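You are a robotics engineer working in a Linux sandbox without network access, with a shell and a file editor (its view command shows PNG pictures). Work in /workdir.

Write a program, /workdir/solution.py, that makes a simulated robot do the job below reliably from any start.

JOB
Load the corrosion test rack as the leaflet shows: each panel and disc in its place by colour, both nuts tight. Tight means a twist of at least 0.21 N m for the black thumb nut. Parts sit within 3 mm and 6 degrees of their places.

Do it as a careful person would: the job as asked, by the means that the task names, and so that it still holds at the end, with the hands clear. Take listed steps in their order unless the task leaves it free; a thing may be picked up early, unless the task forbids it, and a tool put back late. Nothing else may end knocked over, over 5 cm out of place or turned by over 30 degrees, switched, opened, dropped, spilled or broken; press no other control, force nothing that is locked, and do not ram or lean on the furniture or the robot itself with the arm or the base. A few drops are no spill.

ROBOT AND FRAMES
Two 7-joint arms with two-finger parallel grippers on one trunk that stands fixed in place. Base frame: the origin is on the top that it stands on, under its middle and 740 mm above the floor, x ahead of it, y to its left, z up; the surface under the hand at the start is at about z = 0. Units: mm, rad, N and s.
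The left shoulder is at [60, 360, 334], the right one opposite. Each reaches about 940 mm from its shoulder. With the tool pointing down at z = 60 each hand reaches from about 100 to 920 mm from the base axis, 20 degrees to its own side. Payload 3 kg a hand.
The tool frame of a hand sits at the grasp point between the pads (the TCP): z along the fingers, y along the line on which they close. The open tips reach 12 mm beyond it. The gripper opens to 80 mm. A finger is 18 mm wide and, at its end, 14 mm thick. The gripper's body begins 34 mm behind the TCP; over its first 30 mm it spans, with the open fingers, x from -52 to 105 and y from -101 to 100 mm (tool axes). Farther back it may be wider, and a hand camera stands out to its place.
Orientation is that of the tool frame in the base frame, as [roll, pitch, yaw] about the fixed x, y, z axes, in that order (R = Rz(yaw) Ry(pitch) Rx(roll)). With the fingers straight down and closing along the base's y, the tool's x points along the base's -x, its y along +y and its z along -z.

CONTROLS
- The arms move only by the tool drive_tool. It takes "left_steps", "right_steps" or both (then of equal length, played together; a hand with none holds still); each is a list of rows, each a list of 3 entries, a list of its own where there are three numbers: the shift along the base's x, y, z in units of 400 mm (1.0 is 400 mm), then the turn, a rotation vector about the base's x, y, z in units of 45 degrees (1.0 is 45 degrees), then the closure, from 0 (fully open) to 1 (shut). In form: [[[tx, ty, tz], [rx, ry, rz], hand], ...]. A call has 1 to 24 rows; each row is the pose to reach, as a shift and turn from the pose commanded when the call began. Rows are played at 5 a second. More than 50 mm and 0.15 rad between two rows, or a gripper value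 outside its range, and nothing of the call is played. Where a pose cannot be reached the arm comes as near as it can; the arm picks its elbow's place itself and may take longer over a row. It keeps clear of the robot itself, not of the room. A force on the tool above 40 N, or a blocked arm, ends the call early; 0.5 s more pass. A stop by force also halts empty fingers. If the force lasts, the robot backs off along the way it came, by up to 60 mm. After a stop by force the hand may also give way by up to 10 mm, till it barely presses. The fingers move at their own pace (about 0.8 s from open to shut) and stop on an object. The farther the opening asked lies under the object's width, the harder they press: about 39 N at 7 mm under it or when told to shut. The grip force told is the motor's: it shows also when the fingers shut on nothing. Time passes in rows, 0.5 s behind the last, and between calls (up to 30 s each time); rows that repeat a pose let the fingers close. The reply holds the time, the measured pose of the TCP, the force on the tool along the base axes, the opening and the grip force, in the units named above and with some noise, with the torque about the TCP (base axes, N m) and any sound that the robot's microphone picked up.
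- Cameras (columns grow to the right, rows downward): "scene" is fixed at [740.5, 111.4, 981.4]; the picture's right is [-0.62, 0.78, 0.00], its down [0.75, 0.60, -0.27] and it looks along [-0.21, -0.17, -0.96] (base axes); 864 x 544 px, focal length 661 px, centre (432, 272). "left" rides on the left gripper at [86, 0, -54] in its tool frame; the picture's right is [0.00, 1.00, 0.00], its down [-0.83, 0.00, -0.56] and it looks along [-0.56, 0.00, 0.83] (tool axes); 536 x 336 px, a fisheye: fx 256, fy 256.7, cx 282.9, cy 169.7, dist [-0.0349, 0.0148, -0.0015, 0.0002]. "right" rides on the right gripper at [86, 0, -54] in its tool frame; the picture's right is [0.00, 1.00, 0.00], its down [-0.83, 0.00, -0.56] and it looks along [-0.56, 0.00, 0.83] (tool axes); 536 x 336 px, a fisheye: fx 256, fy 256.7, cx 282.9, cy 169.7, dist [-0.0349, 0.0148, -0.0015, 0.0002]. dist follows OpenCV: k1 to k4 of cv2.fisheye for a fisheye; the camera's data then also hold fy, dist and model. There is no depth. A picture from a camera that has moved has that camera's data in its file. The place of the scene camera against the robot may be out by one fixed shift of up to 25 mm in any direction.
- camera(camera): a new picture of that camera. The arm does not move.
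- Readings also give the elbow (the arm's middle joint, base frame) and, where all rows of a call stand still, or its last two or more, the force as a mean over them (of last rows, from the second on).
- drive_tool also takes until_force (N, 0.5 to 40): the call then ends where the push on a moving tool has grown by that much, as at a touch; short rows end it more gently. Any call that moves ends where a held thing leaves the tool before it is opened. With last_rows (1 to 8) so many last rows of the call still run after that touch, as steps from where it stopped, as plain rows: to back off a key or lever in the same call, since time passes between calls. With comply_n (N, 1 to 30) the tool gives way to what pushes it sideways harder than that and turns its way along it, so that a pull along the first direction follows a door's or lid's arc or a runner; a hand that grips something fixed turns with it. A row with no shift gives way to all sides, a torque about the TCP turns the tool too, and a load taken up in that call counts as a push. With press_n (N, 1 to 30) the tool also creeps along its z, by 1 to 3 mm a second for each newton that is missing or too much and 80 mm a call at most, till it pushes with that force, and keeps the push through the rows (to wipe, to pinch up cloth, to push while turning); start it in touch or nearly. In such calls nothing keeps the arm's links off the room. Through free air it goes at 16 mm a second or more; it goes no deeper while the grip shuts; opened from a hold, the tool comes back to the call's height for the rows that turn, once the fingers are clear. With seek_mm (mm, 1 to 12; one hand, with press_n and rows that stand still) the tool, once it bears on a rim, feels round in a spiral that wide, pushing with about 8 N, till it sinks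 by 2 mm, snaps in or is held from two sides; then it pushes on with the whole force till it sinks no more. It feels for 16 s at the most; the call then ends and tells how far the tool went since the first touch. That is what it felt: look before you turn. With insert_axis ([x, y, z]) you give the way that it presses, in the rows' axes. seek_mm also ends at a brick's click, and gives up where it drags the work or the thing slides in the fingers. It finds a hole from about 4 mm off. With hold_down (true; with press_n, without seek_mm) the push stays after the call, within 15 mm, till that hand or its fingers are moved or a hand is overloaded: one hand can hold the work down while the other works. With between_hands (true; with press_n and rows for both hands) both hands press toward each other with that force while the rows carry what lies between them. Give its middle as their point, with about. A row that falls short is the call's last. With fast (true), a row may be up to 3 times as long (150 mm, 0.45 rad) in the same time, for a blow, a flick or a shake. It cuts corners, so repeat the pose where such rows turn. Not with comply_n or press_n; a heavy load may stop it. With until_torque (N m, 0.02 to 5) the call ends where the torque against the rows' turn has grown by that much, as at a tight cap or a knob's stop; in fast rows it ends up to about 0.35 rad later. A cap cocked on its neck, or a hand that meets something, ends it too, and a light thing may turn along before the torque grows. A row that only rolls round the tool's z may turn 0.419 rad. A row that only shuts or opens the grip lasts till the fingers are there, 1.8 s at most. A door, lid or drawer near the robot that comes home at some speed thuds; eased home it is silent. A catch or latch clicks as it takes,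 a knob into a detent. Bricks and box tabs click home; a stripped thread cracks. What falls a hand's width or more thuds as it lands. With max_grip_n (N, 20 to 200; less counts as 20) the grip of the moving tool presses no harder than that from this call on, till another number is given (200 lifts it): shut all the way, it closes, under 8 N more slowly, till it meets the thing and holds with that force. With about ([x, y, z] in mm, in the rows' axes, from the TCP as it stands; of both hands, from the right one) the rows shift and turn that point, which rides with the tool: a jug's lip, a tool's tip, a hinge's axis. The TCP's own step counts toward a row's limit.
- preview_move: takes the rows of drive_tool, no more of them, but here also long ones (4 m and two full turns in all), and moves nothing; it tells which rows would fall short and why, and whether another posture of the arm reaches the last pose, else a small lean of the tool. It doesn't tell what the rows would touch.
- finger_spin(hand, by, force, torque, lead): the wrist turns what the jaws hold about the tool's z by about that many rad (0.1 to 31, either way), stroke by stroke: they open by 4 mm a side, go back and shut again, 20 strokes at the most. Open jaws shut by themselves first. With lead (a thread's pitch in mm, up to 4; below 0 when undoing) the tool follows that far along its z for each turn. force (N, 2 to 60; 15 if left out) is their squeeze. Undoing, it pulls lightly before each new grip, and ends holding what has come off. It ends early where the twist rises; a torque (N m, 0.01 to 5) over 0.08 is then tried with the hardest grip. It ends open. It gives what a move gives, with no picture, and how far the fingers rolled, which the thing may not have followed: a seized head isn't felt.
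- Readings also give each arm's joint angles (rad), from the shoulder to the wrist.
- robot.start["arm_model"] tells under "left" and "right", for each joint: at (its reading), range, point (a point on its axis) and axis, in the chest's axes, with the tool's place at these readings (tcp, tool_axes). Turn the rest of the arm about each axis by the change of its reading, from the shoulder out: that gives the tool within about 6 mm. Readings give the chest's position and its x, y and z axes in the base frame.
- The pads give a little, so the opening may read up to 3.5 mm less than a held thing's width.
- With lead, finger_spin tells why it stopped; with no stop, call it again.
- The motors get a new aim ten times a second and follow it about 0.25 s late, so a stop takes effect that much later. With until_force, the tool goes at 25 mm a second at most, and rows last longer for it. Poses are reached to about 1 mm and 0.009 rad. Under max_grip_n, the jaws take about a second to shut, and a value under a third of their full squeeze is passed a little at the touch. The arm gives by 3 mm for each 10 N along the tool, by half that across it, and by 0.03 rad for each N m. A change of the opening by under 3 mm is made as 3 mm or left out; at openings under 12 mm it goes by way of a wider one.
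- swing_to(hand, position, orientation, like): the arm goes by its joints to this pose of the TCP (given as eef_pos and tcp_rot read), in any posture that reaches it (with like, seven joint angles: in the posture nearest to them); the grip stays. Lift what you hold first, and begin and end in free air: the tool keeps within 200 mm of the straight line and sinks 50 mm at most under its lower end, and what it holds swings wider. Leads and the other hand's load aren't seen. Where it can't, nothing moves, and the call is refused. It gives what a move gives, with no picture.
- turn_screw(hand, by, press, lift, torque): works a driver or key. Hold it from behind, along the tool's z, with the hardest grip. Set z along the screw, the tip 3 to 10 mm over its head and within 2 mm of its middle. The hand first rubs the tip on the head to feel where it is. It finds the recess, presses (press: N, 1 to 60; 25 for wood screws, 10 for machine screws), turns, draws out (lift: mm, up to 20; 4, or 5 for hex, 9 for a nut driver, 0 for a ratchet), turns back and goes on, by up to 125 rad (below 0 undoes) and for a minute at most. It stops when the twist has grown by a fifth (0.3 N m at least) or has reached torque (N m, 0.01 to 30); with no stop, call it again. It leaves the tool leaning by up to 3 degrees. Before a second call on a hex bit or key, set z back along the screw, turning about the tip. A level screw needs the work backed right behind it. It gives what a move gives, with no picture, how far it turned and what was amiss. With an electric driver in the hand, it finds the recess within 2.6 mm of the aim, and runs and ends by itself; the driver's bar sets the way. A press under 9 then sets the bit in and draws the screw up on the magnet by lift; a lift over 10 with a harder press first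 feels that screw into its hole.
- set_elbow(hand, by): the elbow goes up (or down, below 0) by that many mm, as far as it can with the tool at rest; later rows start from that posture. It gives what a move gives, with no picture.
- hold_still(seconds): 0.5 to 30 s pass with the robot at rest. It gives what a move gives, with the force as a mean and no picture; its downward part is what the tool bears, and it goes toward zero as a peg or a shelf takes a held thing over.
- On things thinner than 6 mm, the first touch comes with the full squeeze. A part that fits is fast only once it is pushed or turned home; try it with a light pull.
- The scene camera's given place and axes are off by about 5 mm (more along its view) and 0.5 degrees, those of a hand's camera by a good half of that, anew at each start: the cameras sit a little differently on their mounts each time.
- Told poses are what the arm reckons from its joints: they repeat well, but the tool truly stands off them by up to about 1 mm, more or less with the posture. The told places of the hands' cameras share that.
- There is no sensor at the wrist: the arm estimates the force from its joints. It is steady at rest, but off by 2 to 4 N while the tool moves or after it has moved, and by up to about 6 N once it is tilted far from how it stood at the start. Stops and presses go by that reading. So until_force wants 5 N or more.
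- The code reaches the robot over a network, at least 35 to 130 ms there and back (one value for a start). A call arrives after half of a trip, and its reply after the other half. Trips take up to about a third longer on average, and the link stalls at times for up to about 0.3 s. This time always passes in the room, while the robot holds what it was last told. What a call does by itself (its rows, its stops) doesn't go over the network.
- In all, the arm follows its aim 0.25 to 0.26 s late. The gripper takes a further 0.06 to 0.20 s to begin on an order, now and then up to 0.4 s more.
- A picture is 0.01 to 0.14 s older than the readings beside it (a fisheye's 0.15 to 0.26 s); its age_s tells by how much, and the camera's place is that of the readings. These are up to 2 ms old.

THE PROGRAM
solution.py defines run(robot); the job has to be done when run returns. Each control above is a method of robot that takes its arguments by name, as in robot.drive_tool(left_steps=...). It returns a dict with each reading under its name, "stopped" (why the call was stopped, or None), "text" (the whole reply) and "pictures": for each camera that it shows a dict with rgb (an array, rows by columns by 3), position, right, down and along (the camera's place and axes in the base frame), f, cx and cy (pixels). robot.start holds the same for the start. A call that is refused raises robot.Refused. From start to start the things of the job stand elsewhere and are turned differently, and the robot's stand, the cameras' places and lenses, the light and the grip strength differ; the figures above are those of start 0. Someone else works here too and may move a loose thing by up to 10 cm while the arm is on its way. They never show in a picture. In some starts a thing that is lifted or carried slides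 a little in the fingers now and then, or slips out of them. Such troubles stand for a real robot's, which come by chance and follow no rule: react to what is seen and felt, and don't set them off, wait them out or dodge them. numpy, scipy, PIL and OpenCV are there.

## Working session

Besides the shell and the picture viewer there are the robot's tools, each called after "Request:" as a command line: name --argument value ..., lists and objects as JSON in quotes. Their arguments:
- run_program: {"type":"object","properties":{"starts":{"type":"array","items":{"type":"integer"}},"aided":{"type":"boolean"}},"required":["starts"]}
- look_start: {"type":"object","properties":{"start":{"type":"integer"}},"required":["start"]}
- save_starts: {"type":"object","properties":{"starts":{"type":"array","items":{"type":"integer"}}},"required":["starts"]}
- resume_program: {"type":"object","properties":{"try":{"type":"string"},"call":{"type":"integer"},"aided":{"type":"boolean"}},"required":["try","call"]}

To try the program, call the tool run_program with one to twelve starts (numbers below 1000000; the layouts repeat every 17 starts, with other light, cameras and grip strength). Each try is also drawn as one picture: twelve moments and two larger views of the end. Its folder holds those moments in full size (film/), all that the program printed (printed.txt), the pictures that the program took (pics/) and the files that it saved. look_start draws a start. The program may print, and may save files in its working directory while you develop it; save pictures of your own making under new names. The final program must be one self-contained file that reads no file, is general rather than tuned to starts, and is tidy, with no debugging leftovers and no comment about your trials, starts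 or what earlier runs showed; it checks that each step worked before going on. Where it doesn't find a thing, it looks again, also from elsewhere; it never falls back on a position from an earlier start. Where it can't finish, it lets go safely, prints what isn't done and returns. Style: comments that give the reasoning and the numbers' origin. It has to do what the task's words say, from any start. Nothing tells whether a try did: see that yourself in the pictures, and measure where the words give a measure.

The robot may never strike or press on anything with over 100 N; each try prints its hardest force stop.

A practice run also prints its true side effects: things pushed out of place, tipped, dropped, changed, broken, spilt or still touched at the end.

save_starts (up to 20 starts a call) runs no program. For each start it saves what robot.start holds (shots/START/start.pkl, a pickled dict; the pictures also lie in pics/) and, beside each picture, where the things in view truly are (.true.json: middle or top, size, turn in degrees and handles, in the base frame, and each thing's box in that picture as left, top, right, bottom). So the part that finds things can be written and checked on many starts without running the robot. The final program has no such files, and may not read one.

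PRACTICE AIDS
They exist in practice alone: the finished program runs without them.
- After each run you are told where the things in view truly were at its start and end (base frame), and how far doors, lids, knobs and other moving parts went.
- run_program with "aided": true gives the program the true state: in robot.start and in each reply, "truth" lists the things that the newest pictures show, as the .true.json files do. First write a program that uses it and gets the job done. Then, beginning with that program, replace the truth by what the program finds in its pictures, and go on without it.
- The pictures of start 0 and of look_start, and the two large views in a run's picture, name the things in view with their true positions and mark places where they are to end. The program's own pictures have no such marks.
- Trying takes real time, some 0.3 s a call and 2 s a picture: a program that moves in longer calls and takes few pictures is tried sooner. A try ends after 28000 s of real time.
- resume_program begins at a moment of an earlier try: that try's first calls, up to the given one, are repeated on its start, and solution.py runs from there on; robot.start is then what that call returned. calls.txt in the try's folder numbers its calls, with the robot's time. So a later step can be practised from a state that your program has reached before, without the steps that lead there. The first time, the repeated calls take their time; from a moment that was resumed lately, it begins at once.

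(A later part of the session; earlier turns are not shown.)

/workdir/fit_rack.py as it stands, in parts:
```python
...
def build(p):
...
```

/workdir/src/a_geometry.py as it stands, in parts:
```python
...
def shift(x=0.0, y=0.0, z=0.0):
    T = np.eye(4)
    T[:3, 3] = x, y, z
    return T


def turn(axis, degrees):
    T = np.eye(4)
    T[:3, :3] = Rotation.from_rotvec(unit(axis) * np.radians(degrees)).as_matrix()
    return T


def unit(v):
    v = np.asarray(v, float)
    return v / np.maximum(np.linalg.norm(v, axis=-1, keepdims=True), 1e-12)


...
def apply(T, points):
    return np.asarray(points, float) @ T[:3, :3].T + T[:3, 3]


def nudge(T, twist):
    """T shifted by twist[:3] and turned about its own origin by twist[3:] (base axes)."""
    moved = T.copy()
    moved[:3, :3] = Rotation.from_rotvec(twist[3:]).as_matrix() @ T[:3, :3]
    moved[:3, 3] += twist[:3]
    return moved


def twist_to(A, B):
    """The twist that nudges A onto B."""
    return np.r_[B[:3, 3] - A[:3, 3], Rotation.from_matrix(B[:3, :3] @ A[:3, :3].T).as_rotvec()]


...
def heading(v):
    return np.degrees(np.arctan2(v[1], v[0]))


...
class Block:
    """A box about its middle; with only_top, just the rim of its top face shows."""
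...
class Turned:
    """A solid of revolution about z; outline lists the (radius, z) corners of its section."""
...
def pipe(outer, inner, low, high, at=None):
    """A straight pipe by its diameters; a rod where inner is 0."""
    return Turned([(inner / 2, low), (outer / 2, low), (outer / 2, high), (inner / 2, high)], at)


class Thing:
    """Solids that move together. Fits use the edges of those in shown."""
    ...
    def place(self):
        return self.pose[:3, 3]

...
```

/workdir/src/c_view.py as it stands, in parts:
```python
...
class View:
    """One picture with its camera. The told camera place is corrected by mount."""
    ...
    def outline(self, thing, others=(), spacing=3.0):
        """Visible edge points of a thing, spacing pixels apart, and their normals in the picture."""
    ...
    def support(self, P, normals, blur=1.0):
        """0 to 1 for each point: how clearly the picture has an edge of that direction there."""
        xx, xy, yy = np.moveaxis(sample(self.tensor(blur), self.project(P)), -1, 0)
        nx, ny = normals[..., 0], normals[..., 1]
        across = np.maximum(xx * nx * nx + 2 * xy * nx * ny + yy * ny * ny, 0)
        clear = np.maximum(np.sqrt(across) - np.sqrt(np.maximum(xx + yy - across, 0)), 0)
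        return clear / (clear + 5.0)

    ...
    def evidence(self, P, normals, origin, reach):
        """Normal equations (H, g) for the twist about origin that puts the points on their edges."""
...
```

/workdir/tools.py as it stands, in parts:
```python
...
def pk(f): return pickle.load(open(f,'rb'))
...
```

View /workdir/v/a.png

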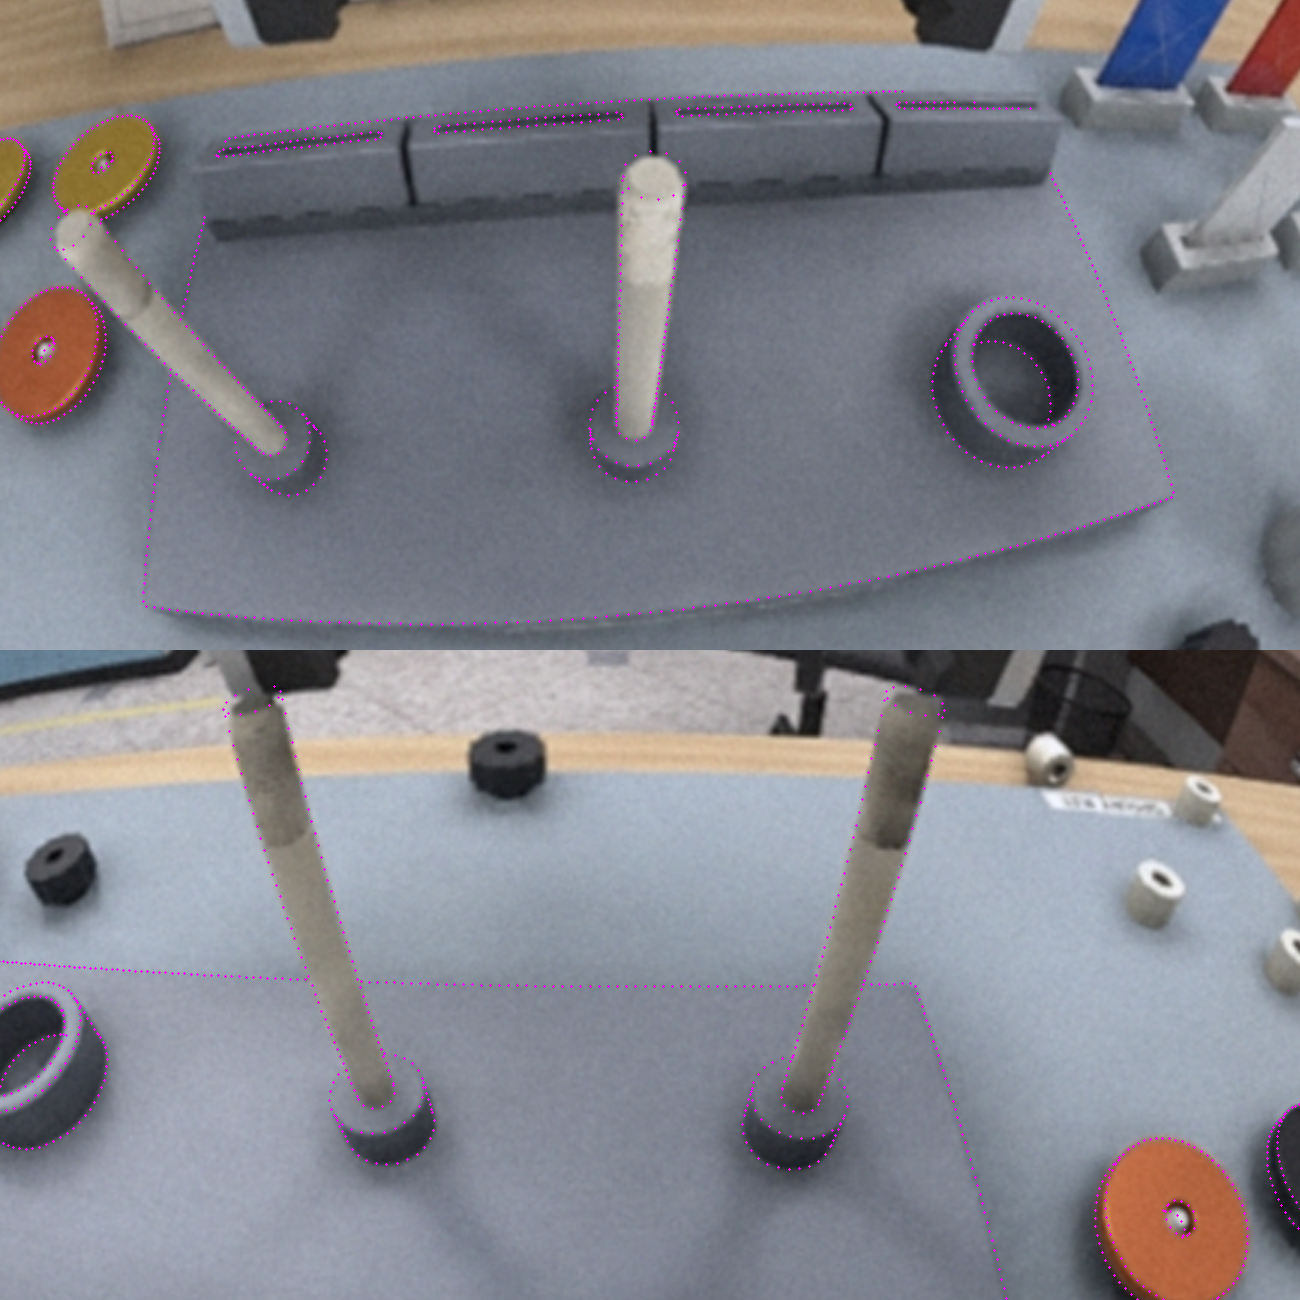

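```bash
cd /workdir
cat > src/b_kit.py <<'E'


# ---------------------------------------------------------------- the kit
# Sizes in mm, measured from the hand cameras' pictures. A thing's frame has z up as it
# stands; parts have their origin in the middle of their length.

MAT_TOP, PLATE_TOP, BOSS_TOP, SOCKET_TOP, STUD_TOP = 8.0, 25.0, 37.0, 40.0, 121.0

# The rack's frame lies on the table under the middle of the plate, x from slots to studs.
STUDS = [shift(34.6, -95.0), shift(34.6, -12.0)]
SOCKET = shift(34.6, 85.2)
SLOTS = [shift(-45.4, y, 48.0) @ turn(Y, -20) for y in (-96, -32, 32, 96)]
SLOT_DEPTH = 15.0


def make_rack():
    shown = [Block((149, 269, 15), shift(z=PLATE_TOP - 7.5), only_top=True),
             pipe(41, 31.5, PLATE_TOP, SOCKET_TOP, SOCKET)]
    for stud in STUDS:
        shown += [Turned([(0, BOSS_TOP), (3.9, BOSS_TOP), (3.9, STUD_TOP - 1), (3, STUD_TOP), (0, STUD_TOP)], stud),
                  pipe(19.5, 0, PLATE_TOP, BOSS_TOP, stud)]
    shown += [Block((4.1, 49.5, 1), slot @ shift(z=-0.5), only_top=True) for slot in SLOTS]
    blocks = [Block((16, 62, 24), slot @ shift(z=-12)) for slot in SLOTS]
    return Thing("rack", shown + blocks, shown=shown)


def make_hand(gap):
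    """The hand in its tool frame: the task's figures, the rest as the other camera shows it."""
    solids = [Block((44, 202, 30), shift(z=-50)), Block((62, 202, 55), shift(z=-90)),
              Block((24, 40, 40), shift(-41, 0, -64)),
              Block((30, 30, 24), shift(92, 0, -64) @ turn(Y, -34)),
              Block((66, 10, 10), shift(55, 0, -79) @ turn(Y, -22)),
              pipe(190, 0, -160, -117), pipe(110, 0, -300, -160)]
    for side in (-1, 1):
        solids += [Block((18, 14, 18), shift(0, side * (gap / 2 + 7), 3)),
                   Block((20, 14, 14), shift(0, side * (gap / 2 + 14), -13)),
                   Block((22, 27, 16), shift(0, side * (gap / 2 + 13.5), -28))]
    return Thing("hand", solids)


SHAPES = {
    "panel": [Block((3, 48, 80))],
    "disc": [Turned([(4.75, -2.5), (22.6, -2.5), (22.8, 2.3), (4.75, 2.5)])],
    "spacer": [pipe(19.8, 9.6, -8, 8)],
    "nut": [Turned([(4.2, -8), (8, -8), (8, -4), (13.4, -4), (13.4, 8), (4.2, 8)])],
    "tube": [Turned([(0, -45), (15, -45), (15, 45), (12, 45), (12, -42), (0, -42)])],
    "funnel": [Turned([(2, -36), (4, -36), (4, -10), (17, -10), (17, -6), (6, -6), (28, 24), (28, 36),
                       (26, 36), (26, 24), (2, -6)])],
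}
E
cat > src/d_fit.py <<'E'


# ---------------------------------------------------------------- fitting shapes to pictures

def prior(frame, shifts, degrees):
    """The information matrix of a pose known to these tolerances along and about frame's axes."""
    R = np.kron(np.eye(2), frame[:3, :3])
    return R @ np.diag(1 / np.r_[shifts, np.radians(degrees)] ** 2) @ R.T


def fit(thing, views, known, others=(), reaches=(3, 3, 2, 2, 1.5, 1.5), around=None):
    """The thing moved onto its edges in the views, held to the pose around by known."""
    around = thing.pose if around is None else around
    for n, reach in enumerate(reaches):
        if n % 3 == 0:
            outlines = [view.outline(thing, others) for view in views]
            outlines = [(apply(inv(thing.pose), P), normals) for P, normals in outlines]
        H, g = known.copy(), known @ twist_to(thing.pose, around)
        for view, (P, normals) in zip(views, outlines):
            dH, dg = view.evidence(apply(thing.pose, P), normals, thing.place, reach)
            H, g = H + dH, g + dg
        thing = thing.at(nudge(thing.pose, np.linalg.solve(H, g)))
    return thing


def slide(thing, views, shifts, others=(), blur=1.0):
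    """The thing at that of the shifts where the views support its edges best, and that support."""
    total, count = np.zeros(len(shifts)), 0
    for view in views:
        P, normals = view.outline(thing, others, spacing=3.0)
        keep = slice(None, None, 1 + len(P) // 250)
        P, normals = P[keep], normals[keep]
        if len(P):
            total += view.support(P + shifts[:, None], normals, blur).sum(1)
            count += len(P)
    best = total.argmax()
    return thing.at(shift(*shifts[best]) @ thing.pose), total[best] / max(count, 12)


def grid(reach, step, heights=(0,)):
    side = np.arange(-np.floor(reach / step), np.floor(reach / step) + 1) * step
    return np.array(list(itertools.product(side, side, heights)), float)


def agreement(thing, views, others=()):
    return slide(thing, views, np.zeros((1, 3)), others)[1]


def calibrate(rack, views, others=()):
    """The camera's true seat on the hand (as a correction to the told one), and the rack.

    The views show the rack from different sides, so an error of the seat moves it differently
    in each. The task gives that error as about 3 mm and 0.3 degrees; twice that is allowed.
    """
    mount = np.eye(4)
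    level = prior(np.eye(4), (50, 50, 1.0), (0.1, 0.1, 20))
    seat = prior(np.eye(4), (6, 6, 6), (0.6, 0.6, 0.6))
    # Each told pose is off by some tenths of a millimetre of its own, which caps a view's weight.
    wobble = inv(prior(np.eye(4), (0.3, 0.3, 0.3), (0.06, 0.06, 0.06)))
    flat = shift(*rack.place[:2]) @ turn(Z, heading(rack.pose[:3, 0]))
    for n in range(2):
        seen = []
        for view in views:
            view.pose = view.told @ mount
            near = slide(rack, [view], grid(9, 1.5, (-4, 0, 4)), others)[0] if n == 0 else rack
            near = fit(near, [view], prior(np.eye(4), (5, 5, 5), (1, 1, 2)), others)
            P, normals = view.outline(near, others)
            seen.append((near.pose, view.evidence(P, normals, near.place, 1.5)[0]))
        H, g = np.zeros((12, 12)), np.zeros(12)
        H[:6, :6], g[:6] = level, level @ twist_to(rack.pose, flat)
        H[6:, 6:], g[6:] = seat, seat @ twist_to(mount, np.eye(4))
        for view, (pose, weight) in zip(views, seen):
            weight = inv(inv(weight + 1e-6 * np.eye(6)) + wobble)
            # A camera truly moved by a twist shows the rack moved by the opposite one.
            effect = [twist_to(rack.pose, view.pose @ nudge(np.eye(4), -1e-4 * e) @ inv(view.pose) @ rack.pose) / 1e-4
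                      for e in np.eye(6)]
            J = np.hstack([np.eye(6), np.array(effect).T])
            H, g = H + J.T @ weight @ J, g + J.T @ weight @ twist_to(rack.pose, pose)
        step = np.linalg.solve(H, g)
        rack, mount = rack.at(nudge(rack.pose, step[:6])), mount @ nudge(np.eye(4), step[6:])
    for view in views:
        view.pose = view.told @ mount
    return mount, rack
E
cat > src/f_arm.py <<'E'


# ---------------------------------------------------------------- the arms

DOWN = np.diag([-1.0, 1, -1, 1])
FULL_GAP = 80.0


def tool(place, yaw=0.0, lean=0.0):
    """A tool pose with the fingers down; a lean above 0 lifts the hand's camera."""
    return shift(*place) @ turn(Z, yaw) @ turn(Y, lean) @ DOWN


def between(A, B, part):
    return nudge(A, twist_to(A, B) * part)


def steps_between(A, B, mm, rad):
    twist = twist_to(A, B)
    n = int(np.ceil(max(np.linalg.norm(twist[:3]) / mm, np.linalg.norm(twist[3:]) / rad, 1e-6)))
    return [nudge(A, twist * k / n) for k in range(1, n + 1)]


class Arm:
    def __init__(self, robot, side):
        self.robot, self.side = robot, side
        self.note(robot.start)
        self.opening = FULL_GAP
        self.mount = np.eye(4)
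        self.held = None
        model = robot.start["arm_model"][side]
        chest = shift(*robot.start["chest position"])
        chest[:3, :3] = np.array(robot.start["chest axes"]).T
        self.zero, self.limits = np.array(model["at"]), np.array(model["range"])
        self.pivots, self.axes = apply(chest, model["point"]), unit(model["axis"]) @ chest[:3, :3].T
        self.tool_at_zero = self.pose
        self.camera = inv(self.pose) @ View(robot.start["pictures"][side]).told

    def note(self, reply):
        self.reply = reply
        self.pose = shift(*reply[self.side + "_eef_pos"])
        self.pose[:3, :3] = Rotation.from_euler("xyz", reply[self.side + "_tcp_rot"]).as_matrix()
        self.gap = reply[self.side + "_finger_gap"]
        self.force = np.array(reply[self.side + "_contact_force"])
        self.joints = np.array(reply[self.side + "_joint angles"])
        return reply

    def forward(self, joints):
        """The tool's pose and the Jacobian at these joint angles."""
        T, pivots, axes = np.eye(4), [], []
        turns = Rotation.from_rotvec(self.axes * (joints - self.zero)[:, None]).as_matrix()
        for pivot, axis, R in zip(self.pivots, self.axes, turns):
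            pivots.append(apply(T, pivot))
            axes.append(T[:3, :3] @ axis)
            link = shift(*(pivot - R @ pivot))
            link[:3, :3] = R
            T = T @ link
        T = T @ self.tool_at_zero
        return T, np.vstack([np.cross(axes, T[:3, 3] - np.array(pivots)).T, np.array(axes).T])

    def solve(self, pose, joints):
        """Joint angles for a pose, from these on and with the elbow kept up; None out of reach."""
        scale = np.array([1, 1, 1, 300, 300, 300.0])
        for _ in range(25):
            T, J = self.forward(joints)
            miss, J = twist_to(T, pose) * scale, J * scale[:, None]
            if np.linalg.norm(miss) < 1.0:
                return joints
            back = J.T @ inv(J @ J.T + 100 * np.eye(6))
            elbow_up = -0.3 * joints * np.eye(7)[2]
            step = back @ (miss - J @ elbow_up) + elbow_up
            joints = joints + step * min(1, 0.5 / np.abs(step).max())
        return None

    def room(self, joints):
        """How far the nearest joint is from its limit; the elbow also from being stretched."""
        if joints is None:
            return -1.0
        return min((joints - self.limits[:, 0]).min(), (self.limits[:, 1] - joints).min(), joints[3] - 0.6)

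    def rows(self, poses):
        twists = [twist_to(self.pose, pose) for pose in poses]
        closure = float(1 - self.opening / FULL_GAP)
        return [[(t[:3] / 400).tolist(), (t[3:] / (np.pi / 4)).tolist(), closure] for t in twists]

    def drive(self, poses, **options):
        """Play poses as rows; returns why that was stopped, or None."""
        while poses:
            now, poses = poses[:24], poses[24:]
            if poses:
                # The next call counts from the measured pose, a millimetre or two off this one's end.
                now, poses = now[:-1], now[-1:] + poses
            reply = self.note(self.robot.drive_tool(**{self.side + "_steps": self.rows(now)}, **options))
            if reply["stopped"]:
                return reply["stopped"]
        return None

    def move(self, *poses, pace=40.0, rest=0, **options):
        """Go straight through the poses, pace mm a row, and stay for rest rows."""
        rows = [self.pose]
        for pose in poses:
            rows += steps_between(rows[-1], pose, pace, 0.13)
        return self.drive(rows[1:] + rows[-1:] * rest, **options)

    def jaws(self, opening, **options):
        self.opening = float(np.clip(opening, 0, FULL_GAP))
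        return self.drive([self.pose], **options)

    def look(self):
        """A picture of the hand's camera; the arm has by then crept on, as the camera's place tells."""
        view = View(self.robot.camera(camera=self.side)["pictures"][self.side], self.mount)
        self.pose = view.told @ inv(self.camera)
        view.blockers = [make_hand(self.gap).at(self.pose)]
        return view
E
mkdir -p dev; cat > dev/log.py <<'E'


import pickle, time
class Spy:
    def __init__(s, robot):
        s._r = robot; s.start = robot.start; s.Refused = robot.Refused; s.n = 0; s.truth = robot.start.get('truth'); s.t = 0
    def __getattr__(s, name):
        f = getattr(s._r, name)
        def call(**kw):
            s.n += 1
            try: r = f(**kw)
            except s.Refused as e:
                print(f'#{s.n} {name} REFUSED', e); raise
            if r.get('truth'): s.truth = r['truth']
            s.t = r.get('t', s.t)
            if name == 'camera':
                p = dict(r['pictures'][kw['camera']]); p['truth'] = r.get('truth'); p['gap'] = getattr(s, 'gaps', {}).get(kw['camera']); p['side'] = kw['camera']
                p['jpg'] = cv2.imencode('.png', p.pop('rgb'))[1]
                pickle.dump(p, open(f'p{s.n:03d}.pkl', 'wb')); print(f'#{s.n} camera {kw["camera"]}')
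                return r
            if 'left_finger_gap' in r: s.gaps = {k: r[k + '_finger_gap'] for k in ('left', 'right')}
            h = kw.get('hand') or ('left' if 'left_steps' in kw else 'right')
            o = {k: (np.round(v, 2).tolist() if not isinstance(v, (str, bool)) else v) for k, v in kw.items() if not k.endswith('_steps') and k != 'hand'}
            if h + '_eef_pos' in r:
                extra = {k: v for k, v in r.items() if not k.startswith(('left', 'right', 'chest')) and k not in ('t', 'text', 'pictures', 'truth', 'stopped')}
                print(f'#{s.n} t{r["t"]} {name[:5]} {h[0]} n{len(kw.get(h + "_steps", []))} {o or ""} p{r[h + "_eef_pos"]} F{r[h + "_contact_force"]} T{r[h + "_torque"][2]} gap{r[h + "_finger_gap"]}/{r[h + "_gripper_force"]} {r["stopped"] or ""} {extra or ""}')
            else: print(f'#{s.n} {name} {o} {r["text"]}')
            return r
        return call
def fmt(T):
    return f'{T[:3,3].round(2)} z{T[:3,2].round(3)} h{heading(T[:3,0]):.2f}'
def ftw(t): return f'{t[:3].round(2)} {np.degrees(t[3:]).round(2)}'
E
cat >> tools.py <<'E'
def pic(f):
    p=pk(f)
    if 'jpg' in p: p['rgb']=cv2.imdecode(p['jpg'],1)
    return p
E
cat > exp/e5.py <<'E'
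def aim(A,P,yaw,lean,dist):
    T=tool((0,0,0),yaw,lean); c=T@A.camera
    return shift(*(np.array(P)-c[:3,3]-c[:3,2]*dist))@T
def cal(A,rack,yaws):
    views=[]
    for yaw,lean,d in yaws:
        T=aim(A,apply(rack.pose,[0,0,40]),yaw,lean,d); T[2,3]=max(T[2,3],165)
        q=A.solve(T,A.joints); A.move(T,rest=1); views.append(A.look()); print('   q',A.joints, None if q is None else (q-A.joints).round(2))
    A.mount,rack=calibrate(rack,views); print('mount',ftw(twist_to(np.eye(4),A.mount)),'rack',fmt(rack.pose),[round(agreement(rack,[v]),2) for v in views])
    return rack
def settle(A,T,tol=0.25,n=4):
    for k in range(n):
        A.move(T,pace=20,rest=1); e=twist_to(T,A.pose); print('   settle',ftw(e))
        if np.linalg.norm(e[:3])<tol: break
def inhand(A,part,rack,others=()):
    v=A.look(); G=part.pose
    r=fit(rack,[v],prior(np.eye(4),(5,5,0.7),(0.15,0.15,2)),[part.at(A.pose@G)]+list(others))
    p=fit(part.at(A.pose@G),[v],prior(A.pose,(2,0.5,1),(1,2,1)),[])
    print('  rack',fmt(r.pose),round(agreement(r,[v],[p]+list(others)),2),'part in hand',ftw(twist_to(G,inv(A.pose)@p.pose)),round(agreement(p,[v]),2))
    return r,part.at(inv(A.pose)@p.pose)
def run(robot):
    robot=Spy(robot); R=Arm(robot,'right'); L=Arm(robot,'left')
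    rack=make_rack().at(shift(465,10))
    R.move(tool((380,-520,330)))
    print(robot.preview_move(left_steps=L.rows([tool((465,10,200),-100),tool((465,10,200),-179),tool((1200,10,200),-179)]))['text'])
    rack=cal(L,rack,[(0,20,200),(-90,-10,200),(-170,10,200)])
    L.move(tool((420,250,170),-90))
    for name,xy,slot in (('red',(385,300),0),('white',(460,215),1)):
        part=Thing('panel',SHAPES['panel'],shift(*xy,48))
        L.opening=24
        g=tool((*xy,81),-90); L.move(shift(z=70)@g); settle(L,shift(z=30)@g,1,1); v=L.look()
        part=fit(part,[v],prior(np.eye(4),(3,3,0.5),(2,2,2))); print('part',fmt(part.pose))
        g=part.pose@tool((0,0,33),-90); L.move(g,pace=15); L.jaws(0)
        G=inv(L.pose)@part.pose; part=part.at(G)
        L.move(shift(z=30)@g,pace=15); L.move(shift(z=140)@g)
        goal=lambda r,p,h: r.pose@SLOTS[slot]@shift(z=40+h)@inv(p.pose)
        T=goal(rack,part,8); L.move(shift(z=90)@T,T,rest=1)
        for k in range(2):
            rack,part=inhand(L,part,rack); settle(L,goal(rack,part,4))
        L.move(goal(rack,part,-25),pace=3,until_force=6); print('  depth',ftw(twist_to(goal(rack,part,0),L.pose)), fmt(inv(rack.pose@SLOTS[slot])@L.pose@part.pose@shift(z=-40)))
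        L.look(); L.jaws(16); L.move(L.pose@shift(z=-40)); L.look(); L.move(shift(z=60)@L.pose,tool((420,250,190),-90))
    L.move(tool((400,480,330)))
    R.move(tool((450,-150,250)))
    rack=cal(R,rack,[(170,10,200),(90,-10,200),(0,20,200)])
    z=BOSS_TOP
    for kind,xyz,h,w in (('disc',(465,-246,19.5),7.5,46),('spacer',(585,-242,16),10,20),('disc',(390,-180,19.5),7.5,46),('spacer',(548,-297,16),10,20),('disc',(465,-180,19.5),7.5,46),('spacer',(579,-349,16),10,20),('nut',(652,-11,16),5,28)):
        part=Thing(kind,SHAPES[kind],shift(*xyz)); half=part.solids[0].high[2]; yaw=90 if kind=='disc' else 0
        R.opening=w+10
        g=tool(np.add(xyz,(0,0,h)),yaw); R.move(shift(z=150)@g,shift(z=45)@g,rest=1); v=R.look()
        part=fit(slide(part,[v],grid(5,1))[0],[v],prior(np.eye(4),(3,3,0.5),(1,1,1))); print(kind,'part',fmt(part.pose))
        g=tool(part.place+(0,0,h),yaw); R.move(g,pace=15,rest=1); R.jaws(0)
        G=inv(R.pose)@part.pose; G[1,3]=0; part=part.at(G)
        R.move(shift(z=150)@g)
        goal=lambda r,p,h: r.pose@STUDS[0]@shift(z=STUD_TOP+half+h)@turn(Z,-yaw)@inv(p.pose)
        T=goal(rack,part,8); R.move(shift(z=25)@T,T,rest=1)
        for k in range(2):
            rack,part=inhand(R,part,rack); settle(R,goal(rack,part,4))
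        R.move(goal(rack,part,-min(STUD_TOP-z+2,38 if kind=='disc' else 46)),pace=5,until_force=6); print('  depth',fmt(inv(rack.pose@STUDS[0])@R.pose@part.pose@shift(z=-half)))
        R.look(); z+=2*half
        if kind=='nut': break
        R.jaws(w+8); R.look(); R.move(shift(z=165-R.pose[2,3])@R.pose)
E
cat > build.sh <<'E'
#!/bin/bash
# usage: build.sh [extra files]
cd /workdir; cat src/*.py "$@" > solution.py; python3 -m py_compile solution.py
E
chmod +x build.sh; ./build.sh dev/log.py exp/e5.py
```

```text
(no output)
```

Request:
run_program --starts '[0]' --aided true

```text
start 0: the program ran to its end; ended at 238 s after 205 calls; force stops 0; side effects: salt nut0 is still touched; picture: runs/007_start0/film.png
truly, at the start (base frame, mm): steel disc middle [465.0, -246.0, 20.0], turned 90.0 degrees; nylon spacer middle [400.0, -403.0, 8.0], turned -45.0 degrees; copper disc middle [390.0, -312.0, 20.0], turned 90.0 degrees; nylon spacer middle [548.0, -297.0, 16.0], turned -133.0 degrees; brass disc middle [390.0, -180.0, 20.0], turned 90.0 degrees; nylon spacer middle [651.0, -318.0, 16.0], turned -135.0 degrees; steel disc middle [465.0, -312.0, 20.0], turned 90.0 degrees; nylon spacer middle [579.0, -349.0, 16.0], turned -101.0 degrees; copper disc middle [465.0, -180.0, 20.0], turned 90.0 degrees; nylon spacer middle [684.0, -247.0, 9.0], turned -86.0 degrees; brass disc middle [390.0, -246.0, 20.0], turned 90.0 degrees; nylon spacer middle [585.0, -242.0, 16.0], turned 155.0 degrees; red scribed panel middle [385.0, 300.0, 48.0], turned 90.0 degrees; white scribed panel middle [460.0, 215.0, 48.0], turned 90.0 degrees; blue scribed panel middle [385.0, 215.0, 48.0], turned 90.0 degrees; green scribed panel middle [460.0, 300.0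, 48.0], turned 90.0 degrees
truly, at the end (base frame, mm): steel disc middle [499.0, -85.0, 41.0], turned 1.0 degrees; nylon spacer middle [400.0, -403.0, 8.0], turned -45.0 degrees; copper disc middle [390.0, -312.0, 20.0], turned 90.0 degrees; nylon spacer middle [464.0, -6.0, 34.0], turned -77.0 degrees; brass disc middle [499.0, -85.0, 46.0], turned 1.0 degrees; nylon spacer middle [651.0, -318.0, 16.0], turned -135.0 degrees; steel disc middle [465.0, -312.0, 20.0], turned 90.0 degrees; nylon spacer middle [517.0, -143.0, 16.0], turned -121.0 degrees; copper disc middle [499.0, -85.0, 51.0], turned -1.0 degrees; nylon spacer middle [684.0, -247.0, 9.0], turned -86.0 degrees; brass disc middle [390.0, -246.0, 20.0], turned 90.0 degrees; nylon spacer middle [637.0, -278.0, 16.0], turned 157.0 degrees; red scribed panel middle [409.0, -86.0, 69.0], turned 90.0 degrees; white scribed panel middle [409.0, -22.0, 69.0], turned 90.0 degrees; blue scribed panel middle [385.0, 215.0, 48.0], turned 90.0 degrees; green scribed panel middle [460.0, 300.0, 48.0], turned 90.0 degrees
  1.   ] h-0.03
#185 camera right
#186 t220.2 drive r n1  p[498.2, -85.3, 133.5] F[-0.7, 1.7, -3.0] T-0.1 gap28.1/0.0  
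#187 camera right
#188 t221.1 drive r n1  p[497.2, -86.0, 164.4] F[-1.2, -1.0, -3.6] T-0.03 gap28.1/0.1  
#189 t223.5 drive r n9  p[652.9, -10.9, 66.3] F[-0.3, 0.3, -2.5] T-0.04 gap38.0/0.0  
#190 camera right
nut part [652.29 -11.45  16.4 ] z[ 0.003 -0.     1.   ] h0.00
#191 t225.0 drive r n4  p[652.4, -11.6, 21.4] F[-0.4, 2.2, -2.7] T-0.03 gap38.0/0.1  
#192 t226.1 drive r n1  p[652.5, -11.6, 21.6] F[-0.6, 0.7, -1.8] T-0.03 gap26.7/38.5  
#193 t227.5 drive r n4  p[651.8, -12.0, 171.2] F[-1.3, 1.8, -3.4] T-0.09 gap26.7/39.2  
#194 t229.5 drive r n7  p[499.5, -84.7, 143.5] F[-0.7, 0.3, -3.7] T-0.08 gap26.7/39.0  
#195 camera right
  rack [465.82  10.71   1.31] z[-0.006 -0.005  1.   ] h0.10 0.58 part in hand [-0.95 -0.04 -1.01] [-0.18 -0.32  0.  ] 0.64
#196 t230.8 drive r n2  p[499.2, -85.0, 137.3] F[-0.7, 1.1, -2.7] T-0.06 gap26.7/39.0  
   settle [ 0.1  -0.12 -0.9 ] [ 0.01 -0.37  0.02]
#197 t231.8 drive r n2  p[499.2, -85.0, 138.4] F[-0.1, 0.7, -4.0] T-0.11 gap26.7/39.2  
   settle [ 0.1  -0.12  0.2 ] [ 0.41 -0.02  0.02]
#198 t232.8 drive r n2  p[499.2, -84.9, 138.3] F[-1.2, 0.8, -3.4] T-0.08 gap26.7/38.7  
   settle [ 0.1  -0.02  0.1 ] [-0.29  0.03 -0.04]
#199 camera right
  rack [465.35  10.45   1.16] z[-0.005 -0.005  1.   ] h0.05 0.55 part in hand [-0.37  0.05  0.13] [-0.13  0.31 -0.  ] 0.62
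#200 t234.1 drive r n2  p[498.3, -85.6, 138.2] F[-2.4, -0.1, -3.3] T0.03 gap26.7/38.8  
   settle [ 0.06 -0.43  0.03] [ 0.16 -0.09  0.01]
#201 t235.1 drive r n2  p[497.8, -84.7, 138.2] F[-1.9, -0.3, -2.7] T0.01 gap26.7/38.6  
   settle [-0.44  0.47  0.03] [ 0.16 -0.09  0.01]
#202 t236.0 drive r n2  p[498.5, -85.8, 137.9] F[-2.4, 2.5, -1.9] T-0.03 gap26.7/38.8  
   settle [ 0.26 -0.63 -0.27] [-0.2   0.31  0.06]
#203 t237.0 drive r n2  p[497.8, -85.0, 138.0] F[-1.3, 0.8, -3.6] T0.0 gap26.7/39.2  
   settle [-0.44  0.17 -0.17] [ 0.1  -0.09  0.01]
#204 t238.2 drive r n6 {'until_force': 6} p[498.8, -84.5, 133.4] F[-0.3, 0.4, -3.3] T-0.14 gap26.7/39.2 stopped in row 3 (right hand): the force on the tool changed by as much as was asked; the commanded pose now lies on the row's line, as far along as the tool got {'stopped in row 3 (right hand)': "the force on the tool changed by as much as was asked; the commanded pose now lies on the row's line, as far along as the tool got"}
  depth [  0.56   0.67 120.22] z[-0.002 -0.002  1.   ] h0.01
#205 camera right
```

```bash
cd /workdir; sed -n 1,125p runs/007_start0/printed.txt | sed 's/{.stopped in.*//' | cut -c1-210
```

```text
#1 t2.8 drive r n10  p[379.4, -520.2, 329.4] F[-0.8, 2.1, -1.6] T-0.04 gap80.0/0.1  
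#2 preview_move {} left hand would fall short: row 3 (row 3: the arm is stretched; short by 417.0 mm and 0.0 rad; no clear posture reaches the last pose from here)
left hand would fall short: row 3 (row 3: the arm is stretched; short by 417.0 mm and 0.0 rad; no clear posture reaches the last pose from here)
#3 t5.0 drive l n8  p[478.8, 10.3, 164.7] F[-0.5, 0.5, 0.2] T0.09 gap80.0/0.0  
#4 camera left
   q [0.398 0.372 0.253 2.002 0.131 1.061 0.567] [ 0.06 -0.   -0.06 -0.    0.03  0.01 -0.02]
#5 t8.5 drive l n14  p[466.1, 54.2, 165.1] F[-0.9, -0.3, -0.6] T0.15 gap80.0/0.1  
#6 camera left
   q [ 0.162  0.138  0.459  2.435  0.173  0.49  -1.108] [ 0.18 -0.01 -0.17  0.    0.05  0.   -0.03]
#7 t11.6 drive l n12  p[470.8, 10.6, 164.4] F[-0.2, 0.6, -1.1] T0.1 gap80.0/0.0  
#8 camera left
   q [ 0.225  0.225  0.485  2.32  -0.469  0.552 -1.883] [ 0.14 -0.02 -0.14  0.    0.07 -0.01 -0.05]
mount [ 0.98  0.98 -1.45] [0.14 0.33 0.16] rack [4.6355e+02 1.0150e+01 3.1000e-01] z[-0.002  0.001  1.   ] h-0.14 [np.float64(0.62), np.float64(0.61), np.float64(0.68)]
#9 t15.9 drive l n11  p[421.0, 251.2, 169.5] F[-0.7, -1.3, 0.0] T0.06 gap80.0/0.1  
#10 t17.4 drive l n2  p[385.8, 300.0, 151.0] F[-0.5, -0.8, 0.3] T-0.03 gap24.1/0.0  
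#11 t18.8 drive l n4  p[385.0, 299.6, 111.4] F[-0.4, -0.9, 0.3] T0.05 gap24.1/0.1  
   settle [ 0.  -0.4  0.4] [ 0.17 -0.49 -0.22]
#12 camera left
part [384.46 299.88  47.99] z[-0.009 -0.005  1.   ] h-0.15
#13 t20.1 drive l n3  p[385.2, 300.5, 80.5] F[-0.4, 0.1, -0.5] T0.14 gap24.1/0.0  
#14 t21.2 drive l n1  p[385.2, 300.4, 80.6] F[-1.2, -0.4, 0.4] T-0.03 gap2.9/38.9  
#15 t22.4 drive l n3  p[383.6, 300.7, 111.4] F[0.5, 0.4, -2.6] T-0.17 gap2.9/39.3  
#16 t23.6 drive l n3  p[384.0, 299.0, 221.2] F[1.3, 1.0, -0.3] T0.12 gap2.9/39.0  
#17 t27.0 drive l n14  p[391.6, -85.1, 123.5] F[1.3, 0.0, -0.8] T0.01 gap2.9/38.8  
#18 camera left
  rack [4.6463e+02 9.1400e+00 1.4000e-01] z[-0.005  0.001  1.   ] h-0.22 0.66 part in hand [0.4  0.85 0.29] [ 0.13 -0.18 -0.09] 0.84
#19 t28.3 drive l n2  p[392.4, -84.5, 120.6] F[1.3, -0.2, -1.1] T0.19 gap2.9/38.8  
   settle [0.29 1.75 0.39] [ 0.11  0.3  -0.18]
#20 t29.3 drive l n2  p[392.9, -86.7, 119.4] F[1.2, -0.2, -0.9] T0.06 gap2.9/39.1  
   settle [ 0.79 -0.45 -0.81] [-0.01 -0.39 -0.19]
#21 t30.2 drive l n2  p[392.3, -85.8, 120.2] F[1.1, -0.4, -1.0] T0.1 gap2.9/39.3  
   settle [ 0.19  0.45 -0.01] [0.11 0.3  0.33]
#22 t31.2 drive l n2  p[391.2, -86.8, 120.1] F[1.7, 0.4, -1.4] T0.07 gap2.9/38.9  
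   settle [-0.91 -0.55 -0.11] [-0.29  0.01 -0.18]
#23 camera left
  rack [4.6477e+02 9.4100e+00 4.0000e-02] z[-0.005  0.002  1.   ] h-0.29 0.67 part in hand [-0.04  0.07 -0.03] [-0.09 -0.07 -0.01] 0.83
#24 t32.5 drive l n2  p[393.4, -85.0, 120.0] F[0.9, -0.2, -1.5] T0.12 gap2.9/39.2  
   settle [ 1.36  0.87 -0.06] [ 0.34 -0.04 -0.13]
#25 t33.5 drive l n2  p[392.4, -86.2, 119.9] F[1.5, -0.1, -1.8] T0.13 gap2.9/39.3  
   settle [ 0.36 -0.33 -0.16] [ 0.34 -0.04 -0.13]
#26 t34.5 drive l n2  p[391.7, -84.9, 119.7] F[1.4, -0.6, -1.2] T-0.02 gap2.9/39.3  
   settle [-0.34  0.97 -0.36] [-0.35  0.02  0.38]
#27 t35.5 drive l n2  p[391.5, -86.3, 120.6] F[1.0, -0.1, -0.9] T-0.04 gap2.9/39.0  
   settle [-0.54 -0.43  0.54] [-0.06 -0.32 -0.13]
#28 t36.9 drive l n10 {'until_force': 6} p[394.0, -85.6, 115.1] F[0.6, -1.1, -0.7] T0.06 gap2.9/38.9 stopped in row 4 (left hand): the force on the tool changed by as much as was asked; the commanded pose now l
  depth [ 0.57  0.28 -1.21] [-0.06 -0.32 -0.13] [ 0.53  0.15 -1.33] z[-0.006  0.002  1.   ] h-0.10
#29 camera left
#30 t38.1 drive l n1  p[393.3, -86.3, 115.5] F[1.0, -0.2, -1.2] T0.06 gap15.9/0.1  
#31 t39.1 drive l n1  p[379.8, -86.8, 152.9] F[2.0, 0.6, -0.9] T0.05 gap15.9/0.0  
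#32 camera left
#33 t41.9 drive l n11  p[421.1, 251.4, 189.2] F[1.2, 0.3, -1.0] T0.09 gap15.9/0.0  
#34 t42.9 drive l n2  p[460.4, 214.6, 151.7] F[-1.2, 1.4, -0.8] T0.01 gap24.1/0.0  
#35 t44.3 drive l n4  p[459.1, 215.1, 110.9] F[-0.6, 2.1, 0.4] T0.19 gap24.1/0.1  
   settle [-0.9  0.1 -0.1] [ 0.    0.03 -0.1 ]
#36 camera left
part [459.09 214.89  47.92] z[-0.    -0.004  1.   ] h-0.17
#37 t45.6 drive l n3  p[460.1, 215.6, 80.7] F[-0.8, 0.6, -0.9] T0.1 gap24.1/0.1  
#38 t46.9 drive l n1  p[460.2, 216.0, 80.5] F[-1.0, 0.6, -0.9] T0.11 gap2.9/39.0  
#39 t48.1 drive l n3  p[459.0, 214.8, 111.0] F[-0.1, 0.1, -0.9] T0.02 gap2.9/38.7  
#40 t49.3 drive l n3  p[458.7, 214.3, 220.5] F[1.5, 2.2, -1.0] T-0.13 gap2.9/38.9  
#41 t52.2 drive l n11  p[392.3, -19.9, 123.3] F[0.1, 0.4, -1.5] T0.02 gap2.9/38.5  
#42 camera left
  rack [ 4.6459e+02  9.2200e+00 -2.0000e-01] z[-0.007  0.001  1.   ] h-0.26 0.63 part in hand [0.98 1.2  0.11] [-0.17 -0.07 -0.24] 0.84
#43 t53.5 drive l n2  p[393.0, -22.0, 119.9] F[-0.1, 0.8, -0.6] T0.05 gap2.9/38.9  
   settle [1.04 0.1  0.52] [ 0.42 -0.13 -0.03]
#44 t54.5 drive l n2  p[392.2, -22.3, 119.9] F[0.2, 0.6, -0.8] T0.06 gap2.9/39.2  
   settle [ 0.24 -0.2   0.52] [-0.27 -0.01 -0.03]
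#45 t55.5 drive l n2  p[391.7, -21.3, 119.0] F[1.0, 0.6, -1.8] T0.18 gap2.9/39.2  
   settle [-0.26  0.8  -0.38] [0.02 0.28 0.08]
#46 t56.7 drive l n2  p[392.0, -22.3, 118.8] F[0.3, 0.9, -2.4] T0.13 gap2.9/38.9  
   settle [ 0.04 -0.2  -0.58] [-0.1  -0.41 -0.03]
#47 camera left
  rack [ 4.646e+02  9.230e+00 -2.600e-01] z[-0.007  0.002  1.   ] h-0.28 0.64 part in hand [ 0.08 -0.04 -0.05] [ 0.04  0.03 -0.03] 0.87
#48 t58.0 drive l n2  p[393.0, -21.5, 118.7] F[0.4, 1.0, -2.6] T0.12 gap2.9/39.3  
   settle [ 1.03  0.54 -0.6 ] [0.14 0.32 0.03]
#49 t59.0 drive l n2  p[391.5, -21.5, 119.8] F[0.8, 1.3, -2.0] T0.18 gap2.9/38.7  
   settle [-0.47  0.54  0.5 ] [-0.04 -0.37  0.03]
#50 t60.0 drive l n2  p[392.2, -22.5, 119.3] F[0.4, 0.9, -1.6] T0.01 gap2.9/39.5  
   settle [ 0.23 -0.46  0.  ] [0.08 0.32 0.03]
#51 t60.9 drive l n2  p[391.8, -21.4, 119.5] F[0.8, 0.9, -1.0] T-0.1 gap2.9/38.6  
   settle [-0.17  0.64  0.2 ] [ 0.08 -0.14 -0.37]
#52 t62.1 drive l n10 {'until_force': 6} p[394.0, -21.5, 115.5] F[0.5, 1.2, -1.5] T0.1 gap2.9/38.5 stopped in row 3 (left hand): the force on the tool changed by as much as was asked; the commanded pose now lie
  depth [ 0.64  0.56 -0.05] [ 0.19 -0.2  -0.25] [ 0.82  0.68 -0.27] z[-0.003 -0.002  1.   ] h-0.30
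#53 camera left
#54 t63.2 drive l n1  p[393.1, -21.9, 115.6] F[0.4, 1.0, -1.1] T-0.01 gap15.9/0.0  
#55 t64.0 drive l n1  p[379.3, -20.9, 153.5] F[0.3, -0.4, -0.8] T-0.16 gap15.9/0.2  
#56 camera left
#57 t66.4 drive l n9  p[420.4, 251.9, 189.1] F[0.3, 0.1, -1.1] T0.03 gap15.9/0.0  
#58 t69.6 drive l n13  p[400.2, 479.4, 330.7] F[0.5, -0.2, 0.1] T0.0 gap15.9/0.0  
#59 t72.2 drive r n10  p[450.7, -149.5, 249.8] F[-1.2, 1.0, -2.8] T-0.12 gap80.0/0.0  
#60 t77.6 drive r n24  p[470.7, 8.5, 165.5] F[-0.5, -0.9, -3.1] T-0.01 gap80.0/0.0  
#61 camera right
   q [ 0.325  0.25   0.419  2.271 -0.443  0.579 -1.878] [ 0.16 -0.02 -0.17  0.01  0.07 -0.02 -0.05]
#62 t80.8 drive r n13  p[463.2, -37.2, 164.8] F[-0.5, -0.6, -2.4] T-0.04 gap80.0/0.1  
#63 camera right
   q [ 0.26   0.154  0.394  2.414  0.169  0.483 -1.068] [ 0.13 -0.   -0.13 -0.01  0.04  0.01 -0.03]
#64 t84.3 drive r n14  p[477.8, 9.6, 164.7] F[-1.2, 1.7, -2.6] T-0.04 gap80.0/0.1  
#65 camera right
   q [0.48  0.398 0.195 1.957 0.162 1.077 0.574] [ 0.08 -0.01 -0.09  0.    0.03  0.   -0.02]
mount [2.83 2.71 2.87] [ 0.37 -0.02 -0.26] rack [465.21  10.42   0.92] z[-0.002 -0.     1.   ] h-0.12 [np.float64(0.63), np.float64(0.53), np.float64(0.54)]
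#66 t89.8 drive r n17  p[465.0, -246.2, 72.0] F[-2.3, -0.3, -3.0] T-0.09 gap56.0/0.0  
#67 camera right
disc part [ 465.22 -245.38   19.65] z[0.006 0.009 1.   ] h-0.00
#68 t91.5 drive r n5  p[465.1, -245.2, 26.3] F[0.8, -0.1, -1.7] T-0.12 gap56.0/0.0  
#69 t93.0 drive r n1  p[465.0, -245.2, 27.4] F[-0.5, 0.0, 0.5] T-0.12 gap45.2/39.1  
#70 t94.4 drive r n4  p[465.1, -245.6, 176.0] F[0.3, 2.1, -4.5] T-0.09 gap45.2/38.9  
#71 t98.0 drive r n15  p[499.3, -84.5, 141.2] F[0.3, 1.7, -4.0] T-0.04 gap45.2/38.8  
#72 camera right
  rack [465.26  10.35   0.95] z[-0.003 -0.004  1.   ] h0.10 0.59 part in hand [-0.83  0.07  0.18] [ 0.62 -0.21 -0.  ] 0.67
#73 t99.3 drive r n2  p[499.9, -85.6, 136.2] F[-1.8, 1.6, -4.0] T-0.05 gap45.2/39.5  
   settle [ 1.02 -0.41  0.1 ] [-0.37 -0.27 -0.18]
#74 t100.2 drive r n2  p[498.5, -84.9, 135.5] F[0.0, 2.2, -3.4] T0.05 gap45.2/39.0  
   settle [-0.38  0.29 -0.6 ] [ 0.04  0.13 -0.17]
#75 t101.2 drive r n2  p[498.5, -85.0, 136.2] F[-0.5, 1.2, -2.8] T0.02 gap45.2/38.6  
   settle [-0.38  0.19  0.1 ] [0.04 0.13 0.3 ]
#76 t102.2 drive r n2  p[499.1, -85.9, 136.5] F[-0.4, 1.4, -4.4] T0.05 gap45.2/38.7  
   settle [ 0.22 -0.71  0.4 ] [ 0.33 -0.27 -0.16]
#77 camera right
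  rack [465.18  10.12   1.18] z[-0.004 -0.005  1.   ] h0.04 0.6 part in hand [-0.2   0.08  0.14] [ 0.19 -0.21 -0.  ] 0.69
#78 t103.5 drive r n2  p[499.2, -85.8, 136.3] F[-0.3, 0.9, -3.3] T-0.04 gap45.2/38.9  
   settle [ 0.75 -0.05 -0.06] [-0.24 -0.05 -0.1 ]
#79 t104.5 drive r n2  p[498.7, -85.0, 135.9] F[0.4, 2.0, -4.1] T0.01 gap45.2/39.3  
   settle [ 0.25  0.75 -0.46] [0.16 0.24 0.36]
#80 t105.5 drive r n2  p[497.7, -85.7, 136.6] F[0.6, 0.1, -2.4] T-0.03 gap45.2/39.0  
   settle [-0.75  0.05  0.24] [ 0.17  0.24 -0.1 ]
```

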